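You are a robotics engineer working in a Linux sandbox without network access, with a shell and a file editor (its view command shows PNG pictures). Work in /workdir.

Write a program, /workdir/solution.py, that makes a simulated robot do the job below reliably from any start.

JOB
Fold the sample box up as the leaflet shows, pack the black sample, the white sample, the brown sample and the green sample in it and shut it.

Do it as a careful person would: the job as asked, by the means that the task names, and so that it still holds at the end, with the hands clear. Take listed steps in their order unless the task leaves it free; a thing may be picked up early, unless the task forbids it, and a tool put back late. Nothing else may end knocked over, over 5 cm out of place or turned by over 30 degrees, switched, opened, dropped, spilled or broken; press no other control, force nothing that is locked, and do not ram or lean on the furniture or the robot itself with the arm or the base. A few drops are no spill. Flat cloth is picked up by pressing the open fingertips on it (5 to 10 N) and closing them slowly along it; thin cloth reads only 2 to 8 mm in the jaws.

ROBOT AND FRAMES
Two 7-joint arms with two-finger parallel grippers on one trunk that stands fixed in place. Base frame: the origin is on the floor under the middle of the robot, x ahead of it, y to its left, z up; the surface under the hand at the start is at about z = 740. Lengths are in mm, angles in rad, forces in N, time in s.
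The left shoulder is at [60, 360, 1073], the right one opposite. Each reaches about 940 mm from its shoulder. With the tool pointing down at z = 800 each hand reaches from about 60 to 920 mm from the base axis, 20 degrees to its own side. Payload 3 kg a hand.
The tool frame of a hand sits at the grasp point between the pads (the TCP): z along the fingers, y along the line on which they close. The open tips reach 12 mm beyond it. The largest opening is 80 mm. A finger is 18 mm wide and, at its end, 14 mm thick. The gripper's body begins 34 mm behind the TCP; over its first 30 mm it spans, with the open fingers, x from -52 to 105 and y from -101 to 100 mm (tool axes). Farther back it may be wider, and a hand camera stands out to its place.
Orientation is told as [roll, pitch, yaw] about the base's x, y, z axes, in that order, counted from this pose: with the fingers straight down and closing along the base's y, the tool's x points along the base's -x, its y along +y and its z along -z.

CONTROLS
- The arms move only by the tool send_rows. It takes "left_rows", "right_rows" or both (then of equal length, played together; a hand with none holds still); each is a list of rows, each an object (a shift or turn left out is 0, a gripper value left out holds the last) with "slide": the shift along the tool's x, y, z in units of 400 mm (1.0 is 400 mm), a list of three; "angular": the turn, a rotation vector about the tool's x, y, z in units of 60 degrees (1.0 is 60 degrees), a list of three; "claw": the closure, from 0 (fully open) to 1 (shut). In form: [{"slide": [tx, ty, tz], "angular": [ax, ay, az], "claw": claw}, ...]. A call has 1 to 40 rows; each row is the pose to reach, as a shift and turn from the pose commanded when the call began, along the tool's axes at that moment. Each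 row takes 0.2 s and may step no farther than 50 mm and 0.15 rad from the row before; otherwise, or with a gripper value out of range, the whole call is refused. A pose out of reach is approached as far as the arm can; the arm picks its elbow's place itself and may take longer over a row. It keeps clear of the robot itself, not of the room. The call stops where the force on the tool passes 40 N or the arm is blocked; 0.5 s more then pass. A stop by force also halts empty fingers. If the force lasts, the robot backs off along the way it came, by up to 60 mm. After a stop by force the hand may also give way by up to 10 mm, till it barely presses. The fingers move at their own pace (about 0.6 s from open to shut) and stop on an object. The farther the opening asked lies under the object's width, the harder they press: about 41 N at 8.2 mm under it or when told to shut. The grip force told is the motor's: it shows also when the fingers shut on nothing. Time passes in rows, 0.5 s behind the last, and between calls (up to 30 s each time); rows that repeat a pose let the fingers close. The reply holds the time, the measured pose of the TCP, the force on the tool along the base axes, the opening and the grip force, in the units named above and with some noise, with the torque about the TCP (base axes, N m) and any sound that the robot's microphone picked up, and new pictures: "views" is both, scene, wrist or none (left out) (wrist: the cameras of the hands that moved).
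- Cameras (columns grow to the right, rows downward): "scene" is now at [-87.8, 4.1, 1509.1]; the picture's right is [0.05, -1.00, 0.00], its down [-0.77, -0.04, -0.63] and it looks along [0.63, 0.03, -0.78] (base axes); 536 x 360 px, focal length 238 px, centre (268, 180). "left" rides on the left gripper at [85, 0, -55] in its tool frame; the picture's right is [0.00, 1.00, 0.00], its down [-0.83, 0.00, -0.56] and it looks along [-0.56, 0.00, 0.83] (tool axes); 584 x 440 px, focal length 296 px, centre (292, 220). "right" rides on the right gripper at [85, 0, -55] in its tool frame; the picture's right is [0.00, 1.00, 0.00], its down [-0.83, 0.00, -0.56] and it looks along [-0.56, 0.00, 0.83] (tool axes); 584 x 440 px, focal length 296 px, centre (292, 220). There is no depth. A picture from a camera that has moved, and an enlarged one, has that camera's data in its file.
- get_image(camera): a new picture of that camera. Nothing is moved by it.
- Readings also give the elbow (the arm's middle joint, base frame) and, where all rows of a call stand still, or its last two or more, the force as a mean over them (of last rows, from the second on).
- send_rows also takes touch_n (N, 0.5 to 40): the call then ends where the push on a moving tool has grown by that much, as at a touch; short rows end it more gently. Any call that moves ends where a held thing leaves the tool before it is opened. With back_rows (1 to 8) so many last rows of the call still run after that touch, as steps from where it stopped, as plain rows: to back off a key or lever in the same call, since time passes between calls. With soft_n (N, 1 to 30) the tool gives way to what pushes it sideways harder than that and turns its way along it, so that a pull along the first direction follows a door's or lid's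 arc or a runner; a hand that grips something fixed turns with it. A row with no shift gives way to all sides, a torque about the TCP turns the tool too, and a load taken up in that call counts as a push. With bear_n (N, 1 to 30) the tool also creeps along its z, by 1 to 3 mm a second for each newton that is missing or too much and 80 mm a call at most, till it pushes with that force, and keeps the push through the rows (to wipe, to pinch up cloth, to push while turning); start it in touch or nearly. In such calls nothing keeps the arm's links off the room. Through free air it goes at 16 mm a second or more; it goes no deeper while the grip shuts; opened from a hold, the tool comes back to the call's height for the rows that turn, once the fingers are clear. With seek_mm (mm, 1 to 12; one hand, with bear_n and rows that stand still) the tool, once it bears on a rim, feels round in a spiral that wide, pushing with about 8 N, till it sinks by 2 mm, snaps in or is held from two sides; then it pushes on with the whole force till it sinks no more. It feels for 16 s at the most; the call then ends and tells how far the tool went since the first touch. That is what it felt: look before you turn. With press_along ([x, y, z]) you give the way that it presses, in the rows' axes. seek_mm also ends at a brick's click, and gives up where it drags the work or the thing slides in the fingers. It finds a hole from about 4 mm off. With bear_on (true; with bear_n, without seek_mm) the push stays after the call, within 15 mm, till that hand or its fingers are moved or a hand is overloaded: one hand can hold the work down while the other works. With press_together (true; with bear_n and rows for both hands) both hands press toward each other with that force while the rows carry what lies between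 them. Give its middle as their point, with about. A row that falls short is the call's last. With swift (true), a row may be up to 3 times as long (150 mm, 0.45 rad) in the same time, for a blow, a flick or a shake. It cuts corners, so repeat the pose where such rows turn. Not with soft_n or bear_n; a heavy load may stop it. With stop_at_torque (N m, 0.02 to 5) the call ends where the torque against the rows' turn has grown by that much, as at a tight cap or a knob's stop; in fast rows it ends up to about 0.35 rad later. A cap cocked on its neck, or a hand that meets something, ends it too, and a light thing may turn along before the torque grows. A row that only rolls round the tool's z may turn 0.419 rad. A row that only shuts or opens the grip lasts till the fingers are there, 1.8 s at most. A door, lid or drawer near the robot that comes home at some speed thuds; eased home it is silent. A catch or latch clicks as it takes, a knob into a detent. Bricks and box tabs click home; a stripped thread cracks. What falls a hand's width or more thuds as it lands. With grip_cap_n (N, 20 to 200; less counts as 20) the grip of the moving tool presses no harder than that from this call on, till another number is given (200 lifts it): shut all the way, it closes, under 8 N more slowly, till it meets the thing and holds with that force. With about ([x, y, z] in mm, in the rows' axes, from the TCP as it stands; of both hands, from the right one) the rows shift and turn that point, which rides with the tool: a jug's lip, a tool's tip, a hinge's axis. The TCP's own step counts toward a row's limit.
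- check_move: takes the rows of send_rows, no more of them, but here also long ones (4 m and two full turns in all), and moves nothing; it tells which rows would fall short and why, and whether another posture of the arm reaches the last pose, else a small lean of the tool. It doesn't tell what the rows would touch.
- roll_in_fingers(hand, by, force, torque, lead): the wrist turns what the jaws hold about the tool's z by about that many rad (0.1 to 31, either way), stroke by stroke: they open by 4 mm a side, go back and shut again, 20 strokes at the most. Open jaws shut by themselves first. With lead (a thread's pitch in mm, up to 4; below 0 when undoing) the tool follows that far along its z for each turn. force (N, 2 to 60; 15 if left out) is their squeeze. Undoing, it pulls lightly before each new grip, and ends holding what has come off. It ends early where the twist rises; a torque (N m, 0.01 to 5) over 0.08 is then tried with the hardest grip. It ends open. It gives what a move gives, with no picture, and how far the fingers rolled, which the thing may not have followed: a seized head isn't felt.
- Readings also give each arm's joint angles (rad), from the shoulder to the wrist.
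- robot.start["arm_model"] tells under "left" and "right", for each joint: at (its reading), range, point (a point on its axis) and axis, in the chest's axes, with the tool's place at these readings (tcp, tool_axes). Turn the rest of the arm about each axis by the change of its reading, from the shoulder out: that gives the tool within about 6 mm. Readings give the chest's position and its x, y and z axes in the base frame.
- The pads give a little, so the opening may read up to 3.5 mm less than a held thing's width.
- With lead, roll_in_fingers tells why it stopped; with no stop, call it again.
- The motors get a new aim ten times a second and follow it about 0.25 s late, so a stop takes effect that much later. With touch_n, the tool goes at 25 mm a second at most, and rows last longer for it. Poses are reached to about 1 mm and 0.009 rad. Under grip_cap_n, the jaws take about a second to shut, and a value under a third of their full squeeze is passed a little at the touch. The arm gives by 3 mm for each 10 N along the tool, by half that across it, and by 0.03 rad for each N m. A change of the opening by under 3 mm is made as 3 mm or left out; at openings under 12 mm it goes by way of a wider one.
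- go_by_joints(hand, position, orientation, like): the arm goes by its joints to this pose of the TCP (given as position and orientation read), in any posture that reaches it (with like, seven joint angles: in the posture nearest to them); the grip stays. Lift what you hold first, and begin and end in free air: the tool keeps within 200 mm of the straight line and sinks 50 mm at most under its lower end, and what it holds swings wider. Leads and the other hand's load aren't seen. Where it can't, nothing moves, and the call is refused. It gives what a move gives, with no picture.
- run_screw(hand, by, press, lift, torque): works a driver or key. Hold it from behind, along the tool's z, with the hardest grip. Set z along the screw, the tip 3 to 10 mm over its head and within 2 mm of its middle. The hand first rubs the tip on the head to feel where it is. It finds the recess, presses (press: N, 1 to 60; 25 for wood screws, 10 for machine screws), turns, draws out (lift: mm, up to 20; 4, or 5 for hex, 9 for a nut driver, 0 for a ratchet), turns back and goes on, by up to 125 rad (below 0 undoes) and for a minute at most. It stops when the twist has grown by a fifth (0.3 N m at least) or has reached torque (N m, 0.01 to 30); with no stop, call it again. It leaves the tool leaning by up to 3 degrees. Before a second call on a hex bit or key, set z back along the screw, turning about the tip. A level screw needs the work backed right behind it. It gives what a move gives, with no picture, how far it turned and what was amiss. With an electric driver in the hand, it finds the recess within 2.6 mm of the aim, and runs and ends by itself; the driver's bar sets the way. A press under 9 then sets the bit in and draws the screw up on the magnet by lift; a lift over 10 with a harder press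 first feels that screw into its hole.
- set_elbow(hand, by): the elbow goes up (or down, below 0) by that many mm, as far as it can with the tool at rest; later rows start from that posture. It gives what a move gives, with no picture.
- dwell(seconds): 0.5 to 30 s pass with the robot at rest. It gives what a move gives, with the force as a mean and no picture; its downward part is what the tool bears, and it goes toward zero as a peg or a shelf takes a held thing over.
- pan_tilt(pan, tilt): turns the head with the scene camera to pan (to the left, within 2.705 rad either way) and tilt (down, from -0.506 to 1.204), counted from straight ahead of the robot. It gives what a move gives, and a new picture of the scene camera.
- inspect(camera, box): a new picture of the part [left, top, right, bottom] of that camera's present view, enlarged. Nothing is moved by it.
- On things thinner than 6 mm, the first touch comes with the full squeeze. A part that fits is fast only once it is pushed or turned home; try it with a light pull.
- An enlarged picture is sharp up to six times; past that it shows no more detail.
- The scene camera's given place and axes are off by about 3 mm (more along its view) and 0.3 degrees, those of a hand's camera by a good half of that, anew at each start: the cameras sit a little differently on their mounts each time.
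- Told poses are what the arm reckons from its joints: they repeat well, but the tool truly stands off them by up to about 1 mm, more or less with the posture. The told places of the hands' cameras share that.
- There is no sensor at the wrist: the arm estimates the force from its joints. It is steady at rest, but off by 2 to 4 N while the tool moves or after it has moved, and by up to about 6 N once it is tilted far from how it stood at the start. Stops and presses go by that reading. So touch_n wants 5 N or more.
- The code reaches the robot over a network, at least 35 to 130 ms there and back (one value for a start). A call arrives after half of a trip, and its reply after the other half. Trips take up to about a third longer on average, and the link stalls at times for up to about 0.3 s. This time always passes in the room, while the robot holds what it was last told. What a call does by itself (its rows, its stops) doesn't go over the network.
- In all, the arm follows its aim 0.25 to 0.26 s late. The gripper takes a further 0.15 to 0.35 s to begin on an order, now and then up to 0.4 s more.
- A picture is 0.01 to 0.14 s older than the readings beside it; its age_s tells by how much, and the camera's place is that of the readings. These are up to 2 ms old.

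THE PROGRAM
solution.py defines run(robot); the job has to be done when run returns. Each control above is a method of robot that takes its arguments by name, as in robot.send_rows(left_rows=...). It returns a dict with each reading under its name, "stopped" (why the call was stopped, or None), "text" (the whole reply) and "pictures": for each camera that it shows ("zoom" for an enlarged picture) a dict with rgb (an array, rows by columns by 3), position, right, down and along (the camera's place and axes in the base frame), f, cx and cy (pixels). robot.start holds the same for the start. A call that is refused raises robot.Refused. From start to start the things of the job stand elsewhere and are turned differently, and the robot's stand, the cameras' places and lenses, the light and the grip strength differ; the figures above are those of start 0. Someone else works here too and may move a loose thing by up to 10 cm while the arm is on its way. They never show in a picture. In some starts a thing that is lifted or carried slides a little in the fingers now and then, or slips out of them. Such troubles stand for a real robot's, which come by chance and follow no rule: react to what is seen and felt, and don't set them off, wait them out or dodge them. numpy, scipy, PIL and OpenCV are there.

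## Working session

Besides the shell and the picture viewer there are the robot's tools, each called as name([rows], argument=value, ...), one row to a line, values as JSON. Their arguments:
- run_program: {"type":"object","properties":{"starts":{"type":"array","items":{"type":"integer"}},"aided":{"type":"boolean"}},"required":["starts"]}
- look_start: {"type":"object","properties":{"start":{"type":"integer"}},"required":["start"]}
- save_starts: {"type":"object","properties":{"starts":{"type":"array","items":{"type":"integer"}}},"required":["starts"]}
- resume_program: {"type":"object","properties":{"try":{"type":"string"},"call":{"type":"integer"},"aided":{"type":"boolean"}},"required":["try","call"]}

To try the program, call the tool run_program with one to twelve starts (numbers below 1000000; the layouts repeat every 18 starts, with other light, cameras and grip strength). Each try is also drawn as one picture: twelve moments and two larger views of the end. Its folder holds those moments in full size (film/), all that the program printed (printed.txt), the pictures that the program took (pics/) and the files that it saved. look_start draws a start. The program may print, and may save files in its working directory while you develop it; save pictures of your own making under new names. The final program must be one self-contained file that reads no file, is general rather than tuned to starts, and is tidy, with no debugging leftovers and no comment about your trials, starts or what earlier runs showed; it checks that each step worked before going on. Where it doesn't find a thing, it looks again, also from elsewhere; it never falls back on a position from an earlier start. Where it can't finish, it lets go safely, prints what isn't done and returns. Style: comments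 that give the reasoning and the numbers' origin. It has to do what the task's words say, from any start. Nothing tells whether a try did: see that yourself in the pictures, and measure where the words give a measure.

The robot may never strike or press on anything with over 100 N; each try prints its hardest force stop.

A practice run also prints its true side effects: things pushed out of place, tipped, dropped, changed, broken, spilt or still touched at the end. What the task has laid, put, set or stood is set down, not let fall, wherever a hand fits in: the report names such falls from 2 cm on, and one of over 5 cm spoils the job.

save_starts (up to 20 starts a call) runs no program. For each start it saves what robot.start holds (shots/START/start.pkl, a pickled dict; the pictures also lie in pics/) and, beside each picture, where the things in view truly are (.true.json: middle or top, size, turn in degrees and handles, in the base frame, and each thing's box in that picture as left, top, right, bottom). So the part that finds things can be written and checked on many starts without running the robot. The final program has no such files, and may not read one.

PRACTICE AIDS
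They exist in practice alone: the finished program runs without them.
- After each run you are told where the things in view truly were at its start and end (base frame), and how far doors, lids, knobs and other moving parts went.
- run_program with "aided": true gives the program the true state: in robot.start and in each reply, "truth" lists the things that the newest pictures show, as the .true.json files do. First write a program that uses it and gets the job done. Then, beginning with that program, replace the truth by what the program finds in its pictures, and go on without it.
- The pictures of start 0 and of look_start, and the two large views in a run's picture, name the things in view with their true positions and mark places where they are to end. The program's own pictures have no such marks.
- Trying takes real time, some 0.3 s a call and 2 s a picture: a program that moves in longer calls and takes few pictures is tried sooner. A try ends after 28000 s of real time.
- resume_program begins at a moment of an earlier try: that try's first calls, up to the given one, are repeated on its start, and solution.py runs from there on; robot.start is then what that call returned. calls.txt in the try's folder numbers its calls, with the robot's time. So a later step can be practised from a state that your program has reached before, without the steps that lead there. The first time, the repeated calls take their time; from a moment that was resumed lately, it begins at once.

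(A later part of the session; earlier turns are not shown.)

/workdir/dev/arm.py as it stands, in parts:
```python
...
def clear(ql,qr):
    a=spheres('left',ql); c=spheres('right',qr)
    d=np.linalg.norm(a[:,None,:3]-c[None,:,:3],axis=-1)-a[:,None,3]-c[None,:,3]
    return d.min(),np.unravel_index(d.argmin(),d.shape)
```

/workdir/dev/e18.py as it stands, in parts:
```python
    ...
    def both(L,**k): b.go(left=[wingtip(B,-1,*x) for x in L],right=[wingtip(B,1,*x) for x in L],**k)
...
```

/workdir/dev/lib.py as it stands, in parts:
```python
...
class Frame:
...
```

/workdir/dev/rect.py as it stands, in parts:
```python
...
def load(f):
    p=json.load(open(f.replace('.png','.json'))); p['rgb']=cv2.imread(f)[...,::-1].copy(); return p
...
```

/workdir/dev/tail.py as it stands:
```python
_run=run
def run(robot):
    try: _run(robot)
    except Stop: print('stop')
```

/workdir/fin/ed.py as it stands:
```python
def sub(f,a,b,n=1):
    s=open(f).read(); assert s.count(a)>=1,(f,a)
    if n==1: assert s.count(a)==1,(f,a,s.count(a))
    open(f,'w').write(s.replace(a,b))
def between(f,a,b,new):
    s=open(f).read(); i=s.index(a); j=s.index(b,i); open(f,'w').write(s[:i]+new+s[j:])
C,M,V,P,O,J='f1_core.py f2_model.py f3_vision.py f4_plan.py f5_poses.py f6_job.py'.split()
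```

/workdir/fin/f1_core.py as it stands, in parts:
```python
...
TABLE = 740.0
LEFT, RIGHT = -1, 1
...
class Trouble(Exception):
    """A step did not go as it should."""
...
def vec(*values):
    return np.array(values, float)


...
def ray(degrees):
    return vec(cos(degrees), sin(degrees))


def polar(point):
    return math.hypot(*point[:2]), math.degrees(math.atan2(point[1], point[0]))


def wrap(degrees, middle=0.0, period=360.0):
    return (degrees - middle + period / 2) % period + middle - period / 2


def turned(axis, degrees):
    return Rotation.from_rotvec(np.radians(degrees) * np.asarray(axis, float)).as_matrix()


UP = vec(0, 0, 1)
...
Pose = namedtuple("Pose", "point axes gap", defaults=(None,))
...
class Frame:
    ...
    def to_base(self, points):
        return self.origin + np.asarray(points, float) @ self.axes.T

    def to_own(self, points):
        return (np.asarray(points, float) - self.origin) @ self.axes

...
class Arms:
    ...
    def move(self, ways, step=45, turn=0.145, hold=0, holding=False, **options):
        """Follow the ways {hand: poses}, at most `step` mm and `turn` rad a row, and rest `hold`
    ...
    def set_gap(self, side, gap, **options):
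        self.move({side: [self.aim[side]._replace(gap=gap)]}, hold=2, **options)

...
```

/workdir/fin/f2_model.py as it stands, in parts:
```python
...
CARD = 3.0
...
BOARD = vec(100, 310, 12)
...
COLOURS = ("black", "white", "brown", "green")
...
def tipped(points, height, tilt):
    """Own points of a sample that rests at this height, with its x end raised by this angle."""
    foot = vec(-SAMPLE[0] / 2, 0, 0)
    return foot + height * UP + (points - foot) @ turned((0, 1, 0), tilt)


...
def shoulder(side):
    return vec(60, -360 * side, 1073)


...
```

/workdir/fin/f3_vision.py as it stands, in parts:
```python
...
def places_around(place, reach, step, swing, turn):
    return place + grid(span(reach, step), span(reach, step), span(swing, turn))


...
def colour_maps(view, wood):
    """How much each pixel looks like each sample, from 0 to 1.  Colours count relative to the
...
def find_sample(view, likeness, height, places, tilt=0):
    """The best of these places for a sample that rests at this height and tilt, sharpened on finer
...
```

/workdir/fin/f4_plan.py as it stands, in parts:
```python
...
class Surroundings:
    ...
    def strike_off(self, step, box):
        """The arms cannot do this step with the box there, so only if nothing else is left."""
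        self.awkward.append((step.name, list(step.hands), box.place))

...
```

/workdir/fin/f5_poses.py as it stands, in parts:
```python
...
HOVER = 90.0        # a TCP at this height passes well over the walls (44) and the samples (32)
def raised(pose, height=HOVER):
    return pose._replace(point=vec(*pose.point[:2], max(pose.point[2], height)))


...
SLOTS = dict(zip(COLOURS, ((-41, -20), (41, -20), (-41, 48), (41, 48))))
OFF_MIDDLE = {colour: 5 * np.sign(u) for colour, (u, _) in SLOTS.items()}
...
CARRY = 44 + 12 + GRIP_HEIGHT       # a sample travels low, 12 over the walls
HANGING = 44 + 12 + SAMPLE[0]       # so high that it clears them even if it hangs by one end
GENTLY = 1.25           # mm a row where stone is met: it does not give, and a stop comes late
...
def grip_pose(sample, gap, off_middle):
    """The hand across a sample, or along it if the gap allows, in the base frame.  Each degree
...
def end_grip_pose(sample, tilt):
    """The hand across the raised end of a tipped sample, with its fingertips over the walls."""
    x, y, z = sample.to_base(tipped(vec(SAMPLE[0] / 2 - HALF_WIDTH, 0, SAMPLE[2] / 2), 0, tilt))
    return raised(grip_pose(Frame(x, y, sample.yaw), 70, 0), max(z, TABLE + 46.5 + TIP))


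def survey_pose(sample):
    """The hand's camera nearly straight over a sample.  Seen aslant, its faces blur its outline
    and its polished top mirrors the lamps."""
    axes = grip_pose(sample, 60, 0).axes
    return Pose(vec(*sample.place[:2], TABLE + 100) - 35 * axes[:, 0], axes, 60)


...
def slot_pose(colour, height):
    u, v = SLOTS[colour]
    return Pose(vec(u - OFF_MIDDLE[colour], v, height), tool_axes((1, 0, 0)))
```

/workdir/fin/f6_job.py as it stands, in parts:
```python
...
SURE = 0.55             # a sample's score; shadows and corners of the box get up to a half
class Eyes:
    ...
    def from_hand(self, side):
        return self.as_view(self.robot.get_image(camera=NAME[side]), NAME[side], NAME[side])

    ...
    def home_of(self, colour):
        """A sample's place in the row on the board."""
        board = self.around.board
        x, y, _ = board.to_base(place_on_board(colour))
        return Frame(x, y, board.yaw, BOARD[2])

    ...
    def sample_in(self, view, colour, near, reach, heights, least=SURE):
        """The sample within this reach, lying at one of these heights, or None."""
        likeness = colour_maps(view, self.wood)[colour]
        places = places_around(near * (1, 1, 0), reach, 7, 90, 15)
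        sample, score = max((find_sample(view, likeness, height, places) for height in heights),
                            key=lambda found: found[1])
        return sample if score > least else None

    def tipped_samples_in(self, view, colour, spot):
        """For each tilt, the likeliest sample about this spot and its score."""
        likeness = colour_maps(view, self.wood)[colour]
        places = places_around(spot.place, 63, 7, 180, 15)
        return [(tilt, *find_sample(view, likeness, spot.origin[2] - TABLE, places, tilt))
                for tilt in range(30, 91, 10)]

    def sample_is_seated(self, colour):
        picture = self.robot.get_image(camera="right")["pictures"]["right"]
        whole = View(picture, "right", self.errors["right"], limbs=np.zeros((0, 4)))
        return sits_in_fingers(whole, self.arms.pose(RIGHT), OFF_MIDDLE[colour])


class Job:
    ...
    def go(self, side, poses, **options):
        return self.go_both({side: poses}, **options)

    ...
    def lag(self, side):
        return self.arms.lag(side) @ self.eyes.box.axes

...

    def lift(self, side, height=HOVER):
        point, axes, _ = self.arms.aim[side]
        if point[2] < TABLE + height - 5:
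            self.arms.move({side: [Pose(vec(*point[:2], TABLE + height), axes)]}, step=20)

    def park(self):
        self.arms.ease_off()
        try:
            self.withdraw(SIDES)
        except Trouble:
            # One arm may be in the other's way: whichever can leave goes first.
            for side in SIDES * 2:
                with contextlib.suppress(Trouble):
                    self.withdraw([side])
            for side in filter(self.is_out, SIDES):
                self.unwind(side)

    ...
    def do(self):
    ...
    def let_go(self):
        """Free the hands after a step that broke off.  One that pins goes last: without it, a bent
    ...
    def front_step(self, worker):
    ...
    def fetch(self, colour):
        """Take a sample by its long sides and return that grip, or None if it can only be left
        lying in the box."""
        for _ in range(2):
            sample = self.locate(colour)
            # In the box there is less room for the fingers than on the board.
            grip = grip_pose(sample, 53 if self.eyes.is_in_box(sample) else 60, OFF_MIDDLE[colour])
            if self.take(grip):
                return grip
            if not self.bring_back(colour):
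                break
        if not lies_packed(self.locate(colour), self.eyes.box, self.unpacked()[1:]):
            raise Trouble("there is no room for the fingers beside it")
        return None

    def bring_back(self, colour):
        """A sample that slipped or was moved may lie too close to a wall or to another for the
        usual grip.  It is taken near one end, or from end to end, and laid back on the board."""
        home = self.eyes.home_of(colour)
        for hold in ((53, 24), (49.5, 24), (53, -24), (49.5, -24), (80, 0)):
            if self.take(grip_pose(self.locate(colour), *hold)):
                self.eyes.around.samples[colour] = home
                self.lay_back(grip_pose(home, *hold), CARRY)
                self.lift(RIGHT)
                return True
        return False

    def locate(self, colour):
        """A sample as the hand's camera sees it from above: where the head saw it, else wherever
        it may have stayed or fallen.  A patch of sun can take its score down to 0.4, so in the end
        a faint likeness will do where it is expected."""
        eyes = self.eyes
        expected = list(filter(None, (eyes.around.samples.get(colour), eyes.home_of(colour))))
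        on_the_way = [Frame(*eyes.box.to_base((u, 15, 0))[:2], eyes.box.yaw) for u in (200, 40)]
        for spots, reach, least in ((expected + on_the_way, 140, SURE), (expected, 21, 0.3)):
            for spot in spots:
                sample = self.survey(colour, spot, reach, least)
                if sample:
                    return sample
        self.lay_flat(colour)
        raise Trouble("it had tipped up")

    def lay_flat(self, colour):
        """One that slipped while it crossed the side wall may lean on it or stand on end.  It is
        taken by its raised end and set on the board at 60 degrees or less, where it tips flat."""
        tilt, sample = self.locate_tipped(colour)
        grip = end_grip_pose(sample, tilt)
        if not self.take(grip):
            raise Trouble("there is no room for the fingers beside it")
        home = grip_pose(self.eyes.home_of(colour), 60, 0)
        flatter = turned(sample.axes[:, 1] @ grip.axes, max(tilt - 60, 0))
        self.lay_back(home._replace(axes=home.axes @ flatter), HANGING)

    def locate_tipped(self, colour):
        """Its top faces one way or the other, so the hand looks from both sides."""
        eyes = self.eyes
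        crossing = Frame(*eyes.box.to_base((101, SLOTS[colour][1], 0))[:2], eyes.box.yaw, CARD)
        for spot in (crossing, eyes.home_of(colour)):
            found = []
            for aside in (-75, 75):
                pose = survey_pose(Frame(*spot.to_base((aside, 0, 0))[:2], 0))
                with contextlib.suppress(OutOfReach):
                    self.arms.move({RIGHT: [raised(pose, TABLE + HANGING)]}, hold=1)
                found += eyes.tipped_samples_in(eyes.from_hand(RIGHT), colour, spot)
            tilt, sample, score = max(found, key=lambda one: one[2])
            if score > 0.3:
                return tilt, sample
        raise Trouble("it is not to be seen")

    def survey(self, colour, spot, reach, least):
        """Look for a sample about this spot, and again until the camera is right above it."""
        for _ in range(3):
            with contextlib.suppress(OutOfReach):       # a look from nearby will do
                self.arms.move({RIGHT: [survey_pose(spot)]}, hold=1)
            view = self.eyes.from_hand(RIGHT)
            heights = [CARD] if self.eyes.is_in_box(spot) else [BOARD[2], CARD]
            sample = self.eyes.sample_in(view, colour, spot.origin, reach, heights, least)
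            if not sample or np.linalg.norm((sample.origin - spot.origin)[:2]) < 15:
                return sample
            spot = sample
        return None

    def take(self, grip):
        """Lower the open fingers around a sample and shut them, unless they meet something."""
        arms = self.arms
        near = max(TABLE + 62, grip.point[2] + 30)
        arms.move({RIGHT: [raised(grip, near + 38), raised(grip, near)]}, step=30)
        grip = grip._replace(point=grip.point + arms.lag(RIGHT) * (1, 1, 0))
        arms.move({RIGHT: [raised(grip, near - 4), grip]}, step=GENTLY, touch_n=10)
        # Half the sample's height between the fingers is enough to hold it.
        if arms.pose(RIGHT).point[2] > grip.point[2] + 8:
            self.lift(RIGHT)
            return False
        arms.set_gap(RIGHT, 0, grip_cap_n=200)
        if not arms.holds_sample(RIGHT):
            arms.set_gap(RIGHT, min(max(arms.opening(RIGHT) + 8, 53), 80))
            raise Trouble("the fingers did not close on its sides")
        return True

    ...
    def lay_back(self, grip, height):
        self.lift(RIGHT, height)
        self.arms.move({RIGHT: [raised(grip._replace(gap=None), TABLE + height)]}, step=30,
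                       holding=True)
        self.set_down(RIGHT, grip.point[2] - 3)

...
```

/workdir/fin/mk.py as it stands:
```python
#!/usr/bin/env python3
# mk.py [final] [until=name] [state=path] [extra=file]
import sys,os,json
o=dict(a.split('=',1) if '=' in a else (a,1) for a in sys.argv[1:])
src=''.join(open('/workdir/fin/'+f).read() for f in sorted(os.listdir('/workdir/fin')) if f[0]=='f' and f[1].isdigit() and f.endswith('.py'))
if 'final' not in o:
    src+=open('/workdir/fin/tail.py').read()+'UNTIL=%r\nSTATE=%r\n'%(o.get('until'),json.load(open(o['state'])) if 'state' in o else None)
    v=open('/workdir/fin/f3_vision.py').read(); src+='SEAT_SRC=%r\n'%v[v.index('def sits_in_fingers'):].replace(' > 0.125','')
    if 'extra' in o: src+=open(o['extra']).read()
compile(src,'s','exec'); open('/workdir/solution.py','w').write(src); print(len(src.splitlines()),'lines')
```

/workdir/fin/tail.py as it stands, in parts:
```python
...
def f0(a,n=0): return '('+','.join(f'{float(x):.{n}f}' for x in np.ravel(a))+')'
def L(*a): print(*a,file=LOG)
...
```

```bash
cd /workdir/runs/122_start2; n=$(grep -n "^DROPPED" log.txt | head -1 | cut -d: -f1); sed -n "$n,\$p" log.txt | grep -v "AROUND\|LOOK\|^STEP" | cut -c1-170 | head -75
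```

```text
DROPPED #342 black 78 0
  #343 600 send_ 3  R(82.7,-19.6,129.5) F(0,1,-1) w52.2  
  #344 604 send_ 15  R(580.2,-134.0,189.4) F(1,-0,1) w0.0  
  #345 608 go_by  {'hand': 'right'} L(-525.9,37.6,189.7) F(1,-3,-1) w0.0 R(580.6,-132.8,189.4) F(1,1,-1) w0.0  
 SAMPLE #348 p92 black scene reach 21 h12 0.03 (317,-181,0) err(100.4,37.6,88.0) z12
 SAMPLE #349 p93 black scene reach 223 h3 0.70 (445,-40,-56) err(-8.7,-10.7,22.0) z23
  #352 612 send_ 14  R(41.6,-25.9,98.5) F(1,-0,-0) w59.8  
 SAMPLE #353 p94 black right reach 140 h3 0.52 (418,-54,12) err(15.7,12.2,-90.0) z23
  #354 614 send_ 5  R(131.5,-138.2,99.0) F(-0,-0,-0) w59.8  
 SAMPLE #355 p95 black right reach 140 h12 0.49 (449,-35,10) err(-18.7,-0.5,88.0) z23 h3 0.57 (464,-23,11) err(-35.7,-9.1,89.0) z23
  #356 618 send_ 12  R(58.0,45.9,98.5) F(0,-0,-1) w59.8  
 SAMPLE #357 p96 black right reach 140 h3 0.64 (438,-39,-68) err(-2.7,-6.8,10.0) z23
  #358 622 send_ 14  R(37.0,-25.3,98.8) F(-0,1,-0) w59.8  
 SAMPLE #359 p97 black right reach 140 h3 0.58 (403,-55,7) err(30.1,12.4,85.0) z23
  #360 623 send_ 4  R(164.6,13.9,98.8) F(1,0,-1) w59.8  
 SAMPLE #361 p98 black right reach 140 h12 0.22 (434,-42,-73) err(-3.8,-2.4,5.0) z23 h3 0.25 (430,-27,-74) err(11.6,-2.4,4.0) z23
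  #362 626 send_ 5  R(5.4,13.4,98.7) F(-1,-0,-1) w59.8  
 SAMPLE #363 p99 black right reach 140 h3 0.33 (411,-39,15) err(19.0,-4.6,-87.0) z23
  #364 628 send_ 5  R(42.5,-25.4,99.4) F(0,0,0) w59.8  
 SAMPLE #365 p100 black right reach 21 h3 0.35 (433,-44,-59) err(-5.3,0.8,19.0) z23
  #366 630 send_ 4  R(80.4,-21.6,61.2) F(0,-0,0) w52.6  
  #367 632 send_ 37 {'touch_n': 10} R(79.3,-19.6,55.9) F(-0,1,2) w52.6 STOP stopped in row 10 (right hand): the force on the tool changed by as much as was asked; the com
  #368 633 send_ 2  R(80.2,-19.8,89.3) F(0,1,0) w52.6  
  #369 634 send_ 2  R(42.2,-25.5,100.3) F(-0,-0,1) w59.8  
 SAMPLE #370 p101 black right reach 140 h3 0.85 (434,-32,-82) err(-1.0,-0.6,-1.0) z3
  #371 636 send_ 6  R(39.6,-19.3,62.3) F(1,0,-0) w52.6  
  #372 644 send_ 37 {'touch_n': 10} R(39.5,-18.4,17.5) F(1,0,0) w52.6  
  #373 646 send_ 3 {'grip_cap_n': 200} R(39.6,-18.7,17.7) F(1,1,1) w45.0  
  #374 647 send_ 3  R(40.0,-18.7,70.2) F(1,-1,-2) w45.0  
  #375 649 send_ 6  R(143.3,-137.1,69.6) F(0,0,-2) w45.0  
  #376 657 send_ 39 {'touch_n': 6} R(143.3,-137.0,26.6) F(1,0,-0) w45.0 STOP stopped in row 37 (right hand): the force on the tool changed by as much as was asked; the co
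  #377 658 send_ 3  R(143.2,-137.0,26.6) F(0,0,1) w54.0  
  #378 660 send_ 4  R(143.5,-136.9,89.9) F(-0,-1,-0) w54.0  
  #379 661 send_ 2  R(131.6,-137.3,100.0) F(1,1,-0) w60.1  
 SAMPLE #380 p102 black right reach 140 h12 0.83 (332,-154,-85) err(-1.9,0.5,-1.0) z12 h3 0.65 (330,-148,-88) err(4.1,1.8,-4.0) z12
  #381 663 send_ 4  R(173.0,-139.9,61.6) F(1,-0,-0) w60.1  
  #382 669 send_ 30 {'touch_n': 10} R(173.4,-139.3,26.9) F(0,1,0) w60.1  
  #383 671 send_ 3 {'grip_cap_n': 200} R(173.4,-139.4,26.8) F(0,1,0) w44.6  
  #384 673 send_ 3  R(173.1,-139.4,70.9) F(1,1,-2) w44.6  
  #385 674 send_ 6  R(149.4,-18.7,70.3) F(0,-0,-1) w44.6  
 SEAT #386 p103 True 0.44
  #387 675 send_ 1  R(124.0,-19.7,70.3) F(0,-0,-2) w44.6  
  #388 677 send_ 3  R(124.1,-19.9,70.1) F(1,0,0) w51.8  
DROPPED #388 black 120 0
  #389 678 send_ 3  R(124.0,-19.5,130.0) F(0,-1,0) w51.8  
  #390 682 send_ 14  R(579.7,-134.5,189.9) F(-1,1,-0) w0.0  
  #391 685 go_by  {'hand': 'right'} L(-526.3,39.1,189.5) F(1,-1,-1) w0.0 R(579.6,-133.6,190.2) F(-0,1,-0) w0.0  
 SAMPLE #394 p106 black scene reach 21 h12 0.03 (362,-155,3) err(56.0,8.9,-89.0) z12
 SAMPLE #395 p107 black scene reach 219 h3 0.65 (492,119,8) err(-76.7,-197.4,86.0) z41
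  #398 691 send_ 17  R(-76.3,96.0,99.8) F(1,1,0) w60.1  
 SAMPLE #399 p108 black right reach 140 h3 0.31 (489,122,16) err(-101.7,-188.1,-86.0) z41
  #400 695 send_ 12  R(125.0,-131.3,99.0) F(1,0,-1) w60.1  
 SAMPLE #401 p109 black right reach 140 h12 0.47 (470,-38,-93) err(49.9,-24.0,-15.0) z41 h3 0.43 (468,-17,26) err(-53.0,-51.9,-76.0) z41
  #402 698 send_ 5  R(165.6,14.2,99.2) F(1,0,0) w60.1  
 SAMPLE #403 p110 black right reach 140 h12 0.39 (443,-89,55) err(1.7,1.7,-47.0) z41 h3 0.37 (437,-80,56) err(-2.2,-9.2,-46.0) z41
  #404 700 send_ 5  R(5.3,14.2,98.9) F(-0,0,0) w60.1  
 SAMPLE #405 p111 black right reach 140 h3 0.23 (484,104,-43) err(100.4,-167.2,35.0) z41
  #406 703 send_ 12  R(-76.1,95.5,98.7) F(1,0,-0) w60.1  
 SAMPLE #407 p112 black right reach 21 h3 0.36 (489,121,16) err(-101.6,-187.7,-86.0) z41
  #408 704 send_ 4  R(-78.5,53.9,61.1) F(1,0,-0) w53.3  
  #409 707 send_ 37 {'touch_n': 10} R(-78.3,53.8,56.6) F(0,0,0) w52.9 STOP stopped in row 10 (right hand): the force on the tool changed by as much as was asked; the comm
  #410 708 send_ 2  R(-79.2,53.1,89.3) F(1,0,0) w53.3  
  #411 709 send_ 2  R(-76.6,95.1,99.2) F(1,2,-1) w60.1  
 SAMPLE #412 p113 black right reach 140 h3 0.37 (489,121,14) err(-94.8,-190.9,-88.0) z41
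  #413 713 send_ 12  R(123.8,-131.7,101.0) F(-0,1,-1) w60.1  
 SAMPLE #414 p114 black right reach 140 h12 0.44 (467,-26,20) err(-43.0,-48.8,-82.0) z41 h3 0.44 (466,-18,25) err(-50.2,-52.5,-77.0) z41
  #415 715 send_ 5  R(164.3,15.0,100.8) F(-0,0,-0) w60.1  
 SAMPLE #416 p115 black right reach 140 h12 0.42 (445,-90,54) err(1.4,3.1,-48.0) z41 h3 0.36 (439,-81,57) err(-3.3,-6.5,-45.0) z41
  #417 717 send_ 5  R(4.2,14.8,100.0) F(1,0,0) w60.1  
 SAMPLE #418 p116 black right reach 140 h3 0.24 (483,107,-37) err(84.7,-179.2,41.0) z41
  #419 720 send_ 12  R(-77.5,95.1,99.8) F(0,1,-0) w60.1  
 SAMPLE #420 p117 black right reach 21 h3 0.34 (489,120,14) err(-94.9,-189.9,-88.0) z41
  #421 722 send_ 3  R(-80.7,82.1,61.7) F(1,0,0) w53.3  
  #422 726 send_ 37 {'touch_n': 10} R(-79.7,83.2,43.6) F(1,0,1) w53.3 STOP stopped in row 20 (right hand): the force on the tool changed by as much as was asked; the comm
  #423 728 send_ 3  R(-80.3,82.3,89.1) F(1,1,0) w53.3  
```

```bash
cd /workdir/runs/122_start2; grep -n -B4 "passed its limit" log.txt | grep -v "AROUND\|LOOK\|STEP\|PRINT" | cut -c1-160; echo; cd ../122_start6; grep "^DROPPED\|TIPPED\|^PRINT" log.txt | cut -c1-175
```

```text
427-  #472 795 send_ 4  R(104.5,11.8,100.6) F(1,1,-1) w59.8  
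428- SAMPLE #473 p140 black right reach 21 h12 0.43 (445,-106,41) err(-2.2,-3.2,-55.0) z40 h3 0.39 (460,-97,60) err(-18.4,6.2,-36.0) z40
429-  #474 797 send_ 7  R(102.3,10.8,100.1) F(-0,1,-0) w59.8  
430- SAMPLE #475 p141 black right reach 21 h12 0.46 (455,-87,35) err(-21.8,-13.4,-61.0) z40 h3 0.49 (454,-116,21) err(-5.8,8.8,-75.0) z40
431:  #476 799 send_ 5  R(132.0,-16.7,76.7) F(-0,-1,4) w60.1 STOP stopped in row 5 (right hand): the force on the tool passed its limit at 86 N (the readings ar
--
453-  #496 822 send_ 7  R(103.7,9.9,99.8) F(1,0,-0) w60.1  
454- SAMPLE #497 p151 black right reach 21 h12 0.48 (455,-87,35) err(-20.7,-12.6,-60.0) z39 h3 0.47 (453,-117,22) err(-4.3,10.6,-73.0) z39
455-  #498 823 send_ 2  R(89.2,24.7,99.9) F(0,-0,-1) w60.1  
456- SAMPLE #499 p152 black right reach 21 h12 0.52 (454,-90,-26) err(0.2,-20.8,59.0) z39 h3 0.54 (458,-81,8) err(-17.1,-25.8,-87.0) z39
457:  #500 825 send_ 6  R(99.1,-5.9,70.7) F(1,-1,3) w60.1 STOP stopped in row 6 (right hand): the force on the tool passed its limit at 56 N (the readings are f
--
481-  #522 850 send_ 7  R(100.6,15.4,101.3) F(-0,-0,-0) w60.5  
482- SAMPLE #523 p164 black right reach 21 h12 0.42 (458,-86,-34) err(2.5,-26.4,51.0) z39 h3 0.48 (457,-82,37) err(-26.0,-13.8,-58.0) z39
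483-  #524 851 send_ 2  R(83.9,30.4,100.1) F(1,-0,-0) w60.5  
484- SAMPLE #525 p165 black right reach 21 h12 0.48 (451,-91,-23) err(1.6,-19.2,62.0) z39 h3 0.38 (454,-91,-27) err(0.3,-20.5,58.0) z39
485:  #526 855 send_ 17  R(110.6,-3.6,70.0) F(2,1,3) w60.5 STOP stopped in row 17 (right hand): the force on the tool passed its limit at 40 N (the readings are

DROPPED #361 black 118 0
PRINT #383 Trouble with the black sample: the fingers did not close on its sides
PRINT #406 Trouble with the black sample: it has slid in the fingers
DROPPED #423 black 84 10
PRINT #446 Trouble with the black sample: the fingers did not close on its sides
DROPPED #506 white 80 0
 TIPPED #525 p148 white 30:0.84 40:0.89 50:0.77 60:0.52 70:0.44 80:0.49 90:0.41 best (76,-22,33,0) true (75,-21,34,1) cpu 0.9
 TIPPED #527 p149 white 30:0.44 40:0.38 50:0.34 60:0.32 70:0.29 80:0.35 90:0.34 best (98,-22,29,-1) true (75,-21,34,1) cpu 0.9
PRINT #535 Trouble with the white sample: it had tipped up
DROPPED #552 white 130 -10
 TIPPED #571 p163 white 30:0.54 40:0.40 50:0.46 60:0.37 70:0.44 80:0.46 90:0.38 best (124,-21,29,176) true (133,-25,31,-2) cpu 1.3
 TIPPED #573 p164 white 30:0.84 40:0.86 50:0.90 60:0.59 70:0.51 80:0.36 90:0.31 best (133,-28,36,-180) true (133,-25,31,-2) cpu 1.0
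PRINT #581 Trouble with the white sample: it had tipped up
DROPPED #621 brown 76 0
 TIPPED #640 p186 brown 30:0.76 40:0.66 50:0.68 60:0.56 70:0.59 80:0.41 90:0.33 best (74,48,29,4) true (71,47,33,-0) cpu 0.9
 TIPPED #642 p187 brown 30:0.36 40:0.53 50:0.37 60:0.25 70:0.20 80:0.21 90:0.20 best (93,52,33,2) true (71,47,33,-0) cpu 0.9
PRINT #650 Trouble with the brown sample: it had tipped up
DROPPED #667 brown 128 0
 TIPPED #686 p201 brown 30:0.34 40:0.34 50:0.34 60:0.21 70:0.13 80:0.16 90:0.21 best (113,51,36,135) true (124,44,35,5) cpu 0.9
 TIPPED #688 p202 brown 30:0.74 40:0.70 50:0.78 60:0.83 70:0.57 80:0.49 90:0.40 best (125,41,38,-176) true (124,44,35,5) cpu 1.0
PRINT #696 Trouble with the brown sample: it had tipped up
DROPPED #736 green 90 0
 TIPPED #755 p224 green 30:0.59 40:0.61 50:0.66 60:0.52 70:0.38 80:0.36 90:0.37 best (83,47,36,3) true (84,47,37,-0) cpu 0.8
 TIPPED #757 p225 green 30:0.43 40:0.53 50:0.39 60:0.31 70:0.23 80:0.21 90:0.22 best (91,48,33,3) true (84,47,37,-0) cpu 0.8
PRINT #765 Trouble with the green sample: it had tipped up
DROPPED #782 green 115 0
 TIPPED #803 p240 green 30:0.37 40:0.38 50:0.42 60:0.40 70:0.31 80:0.30 90:0.25 best (136,54,36,107) true (138,46,35,-3) cpu 1.0
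 TIPPED #805 p241 green 30:0.40 40:0.44 50:0.39 60:0.42 70:0.35 80:0.39 90:0.39 best (136,57,33,13) true (138,46,35,-3) cpu 0.9
PRINT #809 Trouble with the green sample: the fingers did not close on its sides
 TIPPED #830 p251 green 30:0.39 40:0.36 50:0.42 60:0.35 70:0.31 80:0.32 90:0.33 best (136,48,36,117) true (132,38,35,-8) cpu 0.9
 TIPPED #832 p252 green 30:0.41 40:0.38 50:0.41 60:0.36 70:0.34 80:0.42 90:0.42 best (122,45,39,159) true (132,38,35,-8) cpu 0.9
PRINT #836 Trouble with the green sample: the fingers did not close on its sides
 TIPPED #855 p261 green 30:0.37 40:0.31 50:0.41 60:0.36 70:0.26 80:0.21 90:0.23 best (127,28,36,103) true (136,22,35,-3) cpu 0.9
 TIPPED #857 p262 green 30:0.34 40:0.31 50:0.44 60:0.35 70:0.32 80:0.36 90:0.38 best (132,25,36,7) true (136,22,35,-3) cpu 0.9
PRINT #865 Trouble with the green sample: it had tipped up
 TIPPED #923 p288 green 30:0.03 40:0.03 50:0.12 60:0.12 70:0.09 80:0.06 90:0.02 best (130,132,38,-31) true (166,184,47,-36) cpu 0.9
 TIPPED #925 p289 green 30:0.01 40:0.01 50:0.01 60:0.03 70:0.01 80:0.01 90:0.01 best (174,120,38,-177) true (166,184,47,-36) cpu 1.0
 TIPPED #927 p290 green 30:0.45 40:0.43 50:0.37 60:0.41 70:0.49 80:0.52 90:0.74 best (167,183,47,8) true (166,184,47,-36) cpu 0.9
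 TIPPED #929 p291 green 30:0.43 40:0.40 50:0.45 60:0.41 70:0.33 80:0.37 90:0.72 best (166,182,47,-172) true (166,184,47,-36) cpu 0.9
PRINT #937 Trouble with the green sample: it had tipped up
```

```bash
cd /workdir/runs/122_start4; awk '$1>=165 && $1<=191' joints.txt | cut -d' ' -f1,2 | sed -n '1p;3,9p;14,30p'; sed -n 147,152p log.txt | cut -c1-200; cd /workdir/fin; cat f4_plan.py | sed -n 1,100p; python3 - <<'E'
import pickle
s=pickle.load(open('/workdir/shots/4/start.pkl','rb'))
m=s['arm_model']['left']
print([j['range'] for j in m['joints']] if 'joints' in m else m.keys())
E
```

```text
166 (-0.815,0.489,1.201,2.435,-0.775,0.677,-0.909)
168 (-2.421,0.703,1.812,2.656,-0.909,0.923,-0.934)
169 (-2.421,0.703,1.812,2.656,-0.909,0.923,-0.934)
174 (-1.236,0.211,1.841,2.991,-0.778,0.295,-0.529)
178 (-1.236,0.211,1.841,2.991,-0.778,0.295,-0.529)
179 (-1.236,0.211,1.841,2.991,-0.778,0.295,-0.529)
180 (-1.236,0.211,1.841,2.991,-0.778,0.295,-0.529)
181 (-1.236,0.213,1.841,2.991,-0.778,0.297,-0.531)
186 (0.204,0.368,0.314,2.789,-1.459,0.113,0.058)
187 (0.195,0.367,0.323,2.793,-1.421,0.115,0.019)
188 (0.183,0.367,0.335,2.796,-1.377,0.119,-0.021)
189 (-0.175,0.143,0.789,2.918,-0.684,0.166,-0.611)
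190 (0.222,0.330,0.305,2.819,-1.449,0.101,0.061)
191 (0.000,0.133,0.613,2.971,-0.850,0.105,-0.443)
  #174 329 send_ 20  L(-23.5,-214.8,87.8) F(-2,-0,1) w40.0 R(58.2,44.0,89.4) F(-0,-0,-2) w0.0  
 LOOK #177 p54 share (0.87) (450.2,47.9,-108.7) err (0.2,-0.1,0.3) ls 85/85, lfe 93/94, lbe 89/88, rs 85/85, rfe 90/90, rbe 90/88 cpu 0.2
  #178 330 send_ 2  R(58.9,43.2,62.1) F(-1,0,-0) w0.0  
  #179 333 send_ 9 {'touch_n': 12} R(58.0,43.5,20.0) F(-0,-0,-1) w0.0  
  #180 335 send_ 6  R(58.0,43.5,15.0) F(1,-1,5) w0.0  
  #181 337 send_ 7 {'bear_n': 28, 'bear_on': True} R(57.8,43.5,14.8) F(8,-3,29) w0.0  


# --------------------------------------------------------------------------- room to work

# One way to do a step of the job.  `hands` holds the poses that each hand passes, in the box's
# frame; `rests` are points that need the table under them; `bends` are the panels that it moves;
# `yaws` are the turns of the box (at -90 its lid points away from the robot) between which the
# arms keep out of each other's way; `nearest` is how close a wrist may come to its shoulder;
# `then` is a later step that must have room at the same place.
Step = namedtuple("Step", "name work hands rests bends yaws nearest then",
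                  defaults=((), (), (-120, -60), 295, None))
ANY_YAW = (-400, 400)
FLOOR_CORNERS = [(u, v, 0) for u, v in PANELS["floor"].outline]
# With its lid lying open, the empty box balances about 50 behind the middle of its floor.
FOOTING = [(u, v, 0) for u in (-70, 70) for v in (-25, 110)]
ENOUGH, AMPLE = 10.0, 25.0      # room that covers the errors of sight; room beyond which none cares
SLIP = 5.0                      # how far the box creeps while a crease is bent
CELL = (10, 10, 6)              # of the grid of places: 6 degrees move the walls by about 10 mm


def outside_by(over):
    """Distance from a body, given how far points lie outside each of its three pairs of faces."""
    return np.linalg.norm(np.maximum(over, 0), axis=-1) + np.minimum(over.max(-1), 0)


class Surroundings:
    """What stands about the box, and how much room that leaves at other places of the box.
    All methods take an array of places (x, y, yaw) and give the least margin, in mm, of each."""

    def __init__(self):
        self.edge = self.leaflet = self.board = None
        self.samples = {}
        self.awkward = []

    def strike_off(self, step, box):
        """The arms cannot do this step with the box there, so only if nothing else is left."""
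        self.awkward.append((step.name, list(step.hands), box.place))

    def gap(self, spheres, places, bare_board=False):
        if not (self.leaflet and self.board):
            return np.full(len(places), AMPLE)
        centres = placed(spheres, places)
        u, v, z = np.moveaxis(self.leaflet.to_own(centres), -1, 0)
        before_page = (-LEAFLET[1] / 2 - v) * cos(LEAFLET_LEAN) + z * sin(LEAFLET_LEAN)
        gaps = outside_by(np.stack([np.abs(u) - LEAFLET[0] / 2, z - LEAFLET[2],
                                    np.maximum(before_page, v - LEAFLET[1] / 2)], -1))
        least = (gaps - spheres[:, 3]).min(1)
        low = spheres[:, 2] - spheres[:, 3] < BOARD[2] + SAMPLE[2] + AMPLE
        samples = [] if bare_board else [(one, SAMPLE) for one in self.samples.values()]
        for frame, size in [(self.board, BOARD)] + samples:
            if low.any():
                own = frame.to_own(centres[:, low])
                own[..., :2] = np.abs(own[..., :2])
                over = own - size * (0.5, 0.5, 1)
                over[..., 2] *= np.where(over[..., 2] > 0, 2, 1)    # heights are known better
                least = np.minimum(least, (outside_by(over) - spheres[low, 3]).min(1))
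        return least

    def on_table(self, points, places):
        return self.edge.to_own(placed(points, places))[..., 0].min(1)

    def room_for_blank(self, angles, places):
        marks = folded_marks(angles)[0][MARKS[:, 2] > 0][::4]
        gap = self.gap(np.column_stack([marks, np.zeros(len(marks))]), places)
        # Panels may hang over the table's edge, but not as far as the robot's stand.
        return np.min([gap, self.on_table(FOOTING, places),
                       placed(marks, places)[..., 0].min(1) - 170], 0)

    def room_for(self, step, places):
        turn = wrap(places[:, 2], -90)
        least = 2 * np.minimum(turn - step.yaws[0], step.yaws[1] - turn) + ENOUGH
        for name, hands, place in self.awkward:
            if (name, hands) == (step.name, list(step.hands)):
                apart = np.hypot(np.hypot(*(places - place).T[:2]), 3 * wrap(turn - place[2]))
                least = np.minimum(least, apart / 2 - SLIP)
        if step.rests:
            least = np.minimum(least, self.on_table(step.rests, places))
        for side, poses in step.hands.items():
            # By the arm's model the wrist, 210 behind the TCP, stays 280 to 795 from the shoulder;
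            # it also keeps ahead of the trunk, and turns 160 either way from its middle.
            wrists = placed([pose.point - 210 * pose.axes[:, 2] for pose in poses], places)
            reach = np.linalg.norm(wrists - shoulder(side), axis=-1)
            yaw = wrap(hand_yaw(side, poses[0].axes) + places[:, 2], 70 * side)
            spheres = np.vstack([hand_spheres(pose) for pose in poses])
            gap = self.gap(spheres, places, bare_board=step.name.endswith(("sample", "lid")))
            least = np.min([least, gap, 780 - reach.max(1), reach.min(1) - step.nearest,
                            wrists[..., 0].min(1) - 185, 160 - np.abs(yaw - 70 * side)], 0)
        return np.minimum(least, self.room_for(step.then, places)) if step.then else least

    def room_for_any(self, choices, places):
        return np.max([self.room_for(step, places) for step in choices], 0)

    def worth(self, steps, places):
        """100 for each step in a row that has room at a place, plus the least room among them."""
        room = np.minimum(self.room_for_any(steps[0], places), AMPLE)
        served = np.zeros(len(places))
        still = np.flatnonzero(room >= ENOUGH + SLIP)
        for choices in steps[1:]:
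            if len(still):
                further = np.minimum(room[still], self.room_for_any(choices, places[still]))
dict_keys(['at', 'range', 'point', 'axis', 'slides', 'tcp', 'tool_axes'])
```

```bash
cd /workdir/fin; python3 - <<'E'
import sys; sys.path.insert(0,'/workdir/fin')
from ed import *
between(J,'    def lift(self, side, height=HOVER):','    def park(self):','''    def lift(self, side, height=HOVER):
        """Straight up, or slanting toward the middle of its reach where the arm, folded or
        stretched, gets no higher."""
        for slant in (0, 0.7):
            point, axes, _ = self.arms.aim[side]
            rise, (far, bearing) = TABLE + height - point[2], polar(point - shoulder(side))
            way = vec(*slant * np.sign(500 - far) * ray(bearing), 1)
            try:
                if rise > 5:
                    self.arms.move({side: [Pose(point + rise * way, axes)]}, step=20)
                return
            except OutOfReach:
                if slant:
                    raise

''')
between(J,'    def tipped_samples_in(','    def sample_is_seated(','''    def tipped_sample_in(self, views, colour, spot):
        """The sample about this spot and its tilt, or None if no tilt fits clearly, and better
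        than lying flat does."""
        places, found = places_around(spot.place, 63, 7, 180, 15), []
        for view in views:
            likeness = colour_maps(view, self.wood)[colour]
            found += [(*find_sample(view, likeness, spot.origin[2] - TABLE, places, tilt), tilt)
                      for tilt in range(30, 91, 10)]
        sample, score, tilt = max(found, key=lambda one: one[1])
        if score < SURE or any(self.sample_in(view, colour, spot.origin, 140, [BOARD[2], CARD],
                                              score) for view in views):
            return None
        return sample, tilt

''')
between(J,'''        self.lay_flat(colour)
        raise Trouble("it had tipped up")''','''    def survey(self''','''        raise Trouble("it is not to be seen")

''')
sub(J,'''        lying in the box."""
        for _ in range(2):''','''        lying in the box."""
        seen, home = self.eyes.around.samples.get(colour), self.eyes.home_of(colour)
        if not seen or np.linalg.norm(seen.origin - home.origin) > 40:
            self.lay_flat(colour)
        for _ in range(2):''')
sub(J,'''    def bring_back(self, colour):''','''    def lay_flat(self, colour):
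        """One that slipped while it crossed the side wall may lean on it, or stand on end there or
        on the board.  It is taken by its raised end and set on the board at 60 degrees or less,
        where it tips flat."""
        box, home = self.eyes.box, self.eyes.home_of(colour)
        crossing = Frame(*box.to_base((101, SLOTS[colour][1], 0))[:2], box.yaw, CARD)
        for spot in (crossing, home):
            found = self.eyes.tipped_sample_in(self.views_from_beside(spot), colour, spot)
            if not found:
                continue
            sample, tilt = found
            grip, back = end_grip_pose(sample, tilt), grip_pose(home, 60, 0)
            try:
                taken = self.take(grip)
            except Trouble as trouble:
                print(f"The {colour} sample looked tipped, but {trouble}")
            else:
                if taken:
                    flatter = turned(sample.axes[:, 1] @ grip.axes, max(tilt - 60, 0))
                    self.lay_back(back._replace(axes=back.axes @ flatter), HANGING)
                    self.eyes.around.samples[colour] = home
            self.lift(RIGHT, HANGING)

    def views_from_beside(self, spot):
        """The top of a tipped sample faces one way or the other, so the hand looks from both."""
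        views = []
        for aside in (-75, 75):
            pose = survey_pose(Frame(*spot.to_base((aside, 0, 0))[:2], 0))
            with contextlib.suppress(OutOfReach):
                self.arms.move({RIGHT: [raised(pose, TABLE + HANGING)]}, hold=1)
            views.append(self.eyes.from_hand(RIGHT))
        return views

    def bring_back(self, colour):''')
between(J,'''        near = max(TABLE + 62, grip.point[2] + 30)''','''        # Half the sample's height''','''        # Fast only as far as the tips clear a sample that stands on end.
        near = max(TABLE + 62, grip.point[2] + 30)
        arms.move({RIGHT: [raised(grip, near + 38)]}, step=30)
        if not arms.move({RIGHT: [raised(grip, near)]}, step=5, touch_n=12):
            grip = grip._replace(point=grip.point + arms.lag(RIGHT) * (1, 1, 0))
            arms.move({RIGHT: [raised(grip, near - 4), grip]}, step=GENTLY, touch_n=10)
''')
E
./mk.py final; python3 lint.py; awk 'length>100{print FILENAME": "FNR}' f?_*.py
ls ../runs/122_start4/state_* ../runs/122_start2/state_3* ../runs/122_start6/state_3*
cat > xs/stuck.py <<'E'
def CUSTOM(job,P):
    P.n=191
    job.arms.pressing.add(RIGHT)
    job.busy_with=job.front_step(LEFT)
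    job.eyes.around.strike_off(job.busy_with, job.eyes.box)
    job.let_go()
    job.do()
E
```

```text
2154 lines
unused run
undefined set()
../runs/122_start2/state_330.json
../runs/122_start2/state_349.json
../runs/122_start2/state_395.json
../runs/122_start4/state_127.json
../runs/122_start4/state_172.json
../runs/122_start4/state_25.json
../runs/122_start4/state_57.json
../runs/122_start4/state_90.json
../runs/122_start6/state_300.json
../runs/122_start6/state_336.json
../runs/122_start6/state_367.json
../runs/122_start6/state_390.json
```

```bash
cd /workdir/fin; cat > xs/drop2.py <<'E'
def CUSTOM(job,P):
    E=job.eyes
    b=E.around.board.place
    key=min(DROPS,key=lambda k:np.hypot(k[0]-b[0],k[1]-b[1]))
    drops={c:list(d) for c,d in zip(COLOURS,DROPS[key])}
    carry=job.carry_sample; ts=E.tipped_sample_in; g=globals(); fs=g['find_sample']; got=[]
    def fs3(view,l,h,p,tilt=0):
        r=fs(view,l,h,p,tilt); got.append((tilt,*r)); return r
    g['find_sample']=fs3
    def tr(): return ' '.join(f0(np.r_[E.box.to_own(q['centre']),wrap(q['yaw']-E.box.yaw,0,180)]) for q in P.samples if abs(q['centre'][2]-TABLE-22)>1 and abs(q['centre'][2]-TABLE-13)>1)
    def ts2(views,colour,spot):
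        got.clear(); r=ts(views,colour,spot); a,f,s=max((q for q in got if q[0]),key=lambda q:q[2])
        L(' TIPPED #%d p%d'%(P.n,P.np),colour,bool(r),'best %d:%.2f'%(a,s),f0(np.r_[E.box.to_own(f.to_base(tipped(vec(0,0,10),0,a))),wrap(f.yaw-E.box.yaw)]),'flat %.2f'%max([q[2] for q in got if not q[0]],default=0),'true',tr())
        return r
    E.tipped_sample_in=ts2
    class Test(Exception): pass
    def carry2(colour,way):
        if drops[colour] and abs(E.box.to_own(way[-1].point)[0])<60:
            u,yaw=drops[colour].pop(0)
            over=slot_pose(colour,CARRY)
            job.go(RIGHT,[Pose(vec(u-OFF_MIDDLE[colour],over.point[1],CARRY),turned(UP,yaw)@over.axes)],step=30,holding=True)
            job.arms.set_gap(RIGHT,52)
            L('DROPPED #%d'%P.n,colour,u,yaw)
            raise Test()
        return carry(colour,way)
    job.carry_sample=carry2
    BEFORE(job,P)
    while True:
        try: return job.do()
        except Test: job.let_go(); job.retaken.clear()
def BEFORE(job,P): pass
DROPS={(456,-139):([(78,0),(66,0)],[(88,0),(110,0)],[(85,0),(125,0)],[(72,0),(108,0)]),
       (586,-146):([(118,0),(84,10)],[(60,0),(100,0)],[(64,0),(104,0)],[(94,0),(135,0)]),
       (679,-271):([(92,0),(105,0)],[(110,0),(98,0)],[(72,0),(114,8)],[(96,0),(122,0)])}
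E
(cat xs/drop2.py; cat <<'E'
def BEFORE(job,P):
    job.arms.pressing.add(RIGHT)
    job.busy_with=job.front_step(LEFT)
    job.eyes.around.strike_off(job.busy_with, job.eyes.box)
    job.let_go()
E
) > xs/stuck.py
python3 - <<'E'
import json
d=json.load(open('/workdir/runs/122_start4/state_172.json')); d['n']=191; json.dump(d,open('/workdir/fin/xs/s4_191.json','w'))
E
sed -n 189,193p ../runs/122_start4/calls.txt; ./mk.py state=xs/s4_191.json extra=xs/stuck.py
```

```text
189 349.9 s send_rows
190 352.4 s send_rows
191 353.7 s send_rows
192 354.5 s send_rows
193 355.8 s send_rows
2339 lines
```

resume_program(try="122_start4", call=191, aided=true)

```text
start 4: the program ran to its end; ended at 1499 s after 707 calls; force stops 2, the hardest at 51 N; side effects: none; picture: runs/123_start4/film.png
truly, at the start (base frame, mm): sample box middle [528.0, 37.0, 741.0], turned -85.0 degrees; sample middle [778.0, -335.0, 762.0], turned 60.0 degrees; sample box inside top [530.0, 37.0, 743.0], turned -85.0 degrees; sample middle [712.0, -292.0, 762.0], turned 53.0 degrees; sample middle [647.0, -250.0, 762.0], turned 55.0 degrees; sample middle [581.0, -207.0, 762.0], turned 62.0 degrees; sample box front wall middle [425.0, 27.0, 741.0], turned to -0.0 degrees (shut 90.0, open 0.0); sample box wall top middle [401.0, 24.0, 741.0], turned to -0.0 degrees (shut 90.0, open 0.0); sample box left side middle [516.0, 159.0, 741.0], turned to 0.0 degrees (shut 90.0, open 0.0); sample box left front ear middle [412.0, 149.0, 741.0], turned to -0.0 degrees (shut 90.0, open 0.0); sample box inner wall middle [376.0, 22.0, 741.0], turned to 0.0 degrees (shut 90.0, open 0.0); sample box back wall middle [631.0, 46.0, 741.0], turned to -0.0 degrees (shut 90.0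, open 0.0); sample box right side middle [540.0, -86.0, 741.0], turned to 0.0 degrees (shut 90.0, open 0.0); sample box right front ear middle [435.0, -96.0, 741.0], turned to -0.0 degrees (shut 90.0, open 0.0); sample box left back ear middle [619.0, 169.0, 741.0], turned to 0.0 degrees (shut 90.0, open 0.0); sample board middle [679.0, -271.0, 746.0], turned 57.0 degrees
truly, at the end (base frame, mm): sample box middle [439.0, -42.0, 741.0], turned -77.0 degrees; sample middle [409.0, 2.0, 753.0], turned 102.0 degrees; sample box inside top [441.0, -42.0, 743.0], turned -77.0 degrees; sample middle [429.0, -86.0, 753.0], turned 103.0 degrees; sample middle [519.0, -161.0, 775.0], turned -57.0 degrees; sample middle [581.0, -207.0, 762.0], turned 62.0 degrees; box leaflet middle [726.0, 421.0, 873.0], turned -86.0 degrees; sample board middle [680.0, -271.0, 746.0], turned 57.0 degrees
truly, parts that move: sample box front wall turns from 90 (shut) to 0 (open) degrees: -0 at the start, -0 to 90.8 on the way, 89.4 at the end; sample box wall top turns from 90 (shut) to 0 (open) degrees: -0 at the start, -0 to 98.9 on the way, 80.7 at the end; sample box left side turns from 90 (shut) to 0 (open) degrees: 0 at the start, 0 to 142.1 on the way, 90 at the end; sample box left front ear turns from 90 (shut) to 0 (open) degrees: -0 at the start, -17.4 to 157.7 on the way, 89.6 at the end; sample box inner wall turns from 90 (shut) to 0 (open) degrees: 0 at the start, 0 to 108.4 on the way, 98.2 at the end; sample box back wall turns from 90 (shut) to 0 (open) degrees: -0 at the start, -1 to 0.7 on the way, 0 at the end; sample box right side turns from 90 (shut) to 0 (open) degrees: 0 at the start, 0 to 143.5 on the way, 88.6 at the end; sample box right front ear turns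 from 90 (shut) to 0 (open) degrees: -0 at the start, -21.1 to 152.7 on the way, 89.6 at the end
Trouble with the front wall: stopped in row 3 (left hand): the force on the tool passed its limit at 51 N (the readings are from after the stop); the commanded pose is now the measured one
Trouble with the left wing: stopped in row 8 (right hand): the force on the tool passed its limit at 40 N (the readings are from after the stop); the commanded pose is now the measured one
Trouble with the black sample: it is not to be seen
Trouble with the black sample: it is not to be seen
The brown sample looked tipped, but the fingers did not close on its sides
Trouble with the brown sample: it is not to be seen
The brown sample looked tipped, but the fingers did not close on its sides
Trouble with the brown sample: it is not to be seen
The brown sample looked tipped, but the fingers did not close on its sides
Trouble with the brown sample: it is not to be seen
The brown sample looked tipped, but the fingers did not close on its sides
Trouble with the brown sample: it is not to be seen
The brown sample looked tipped, but the fingers did not close on its sides
Trouble with the brown sample: it is not to be seen
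```

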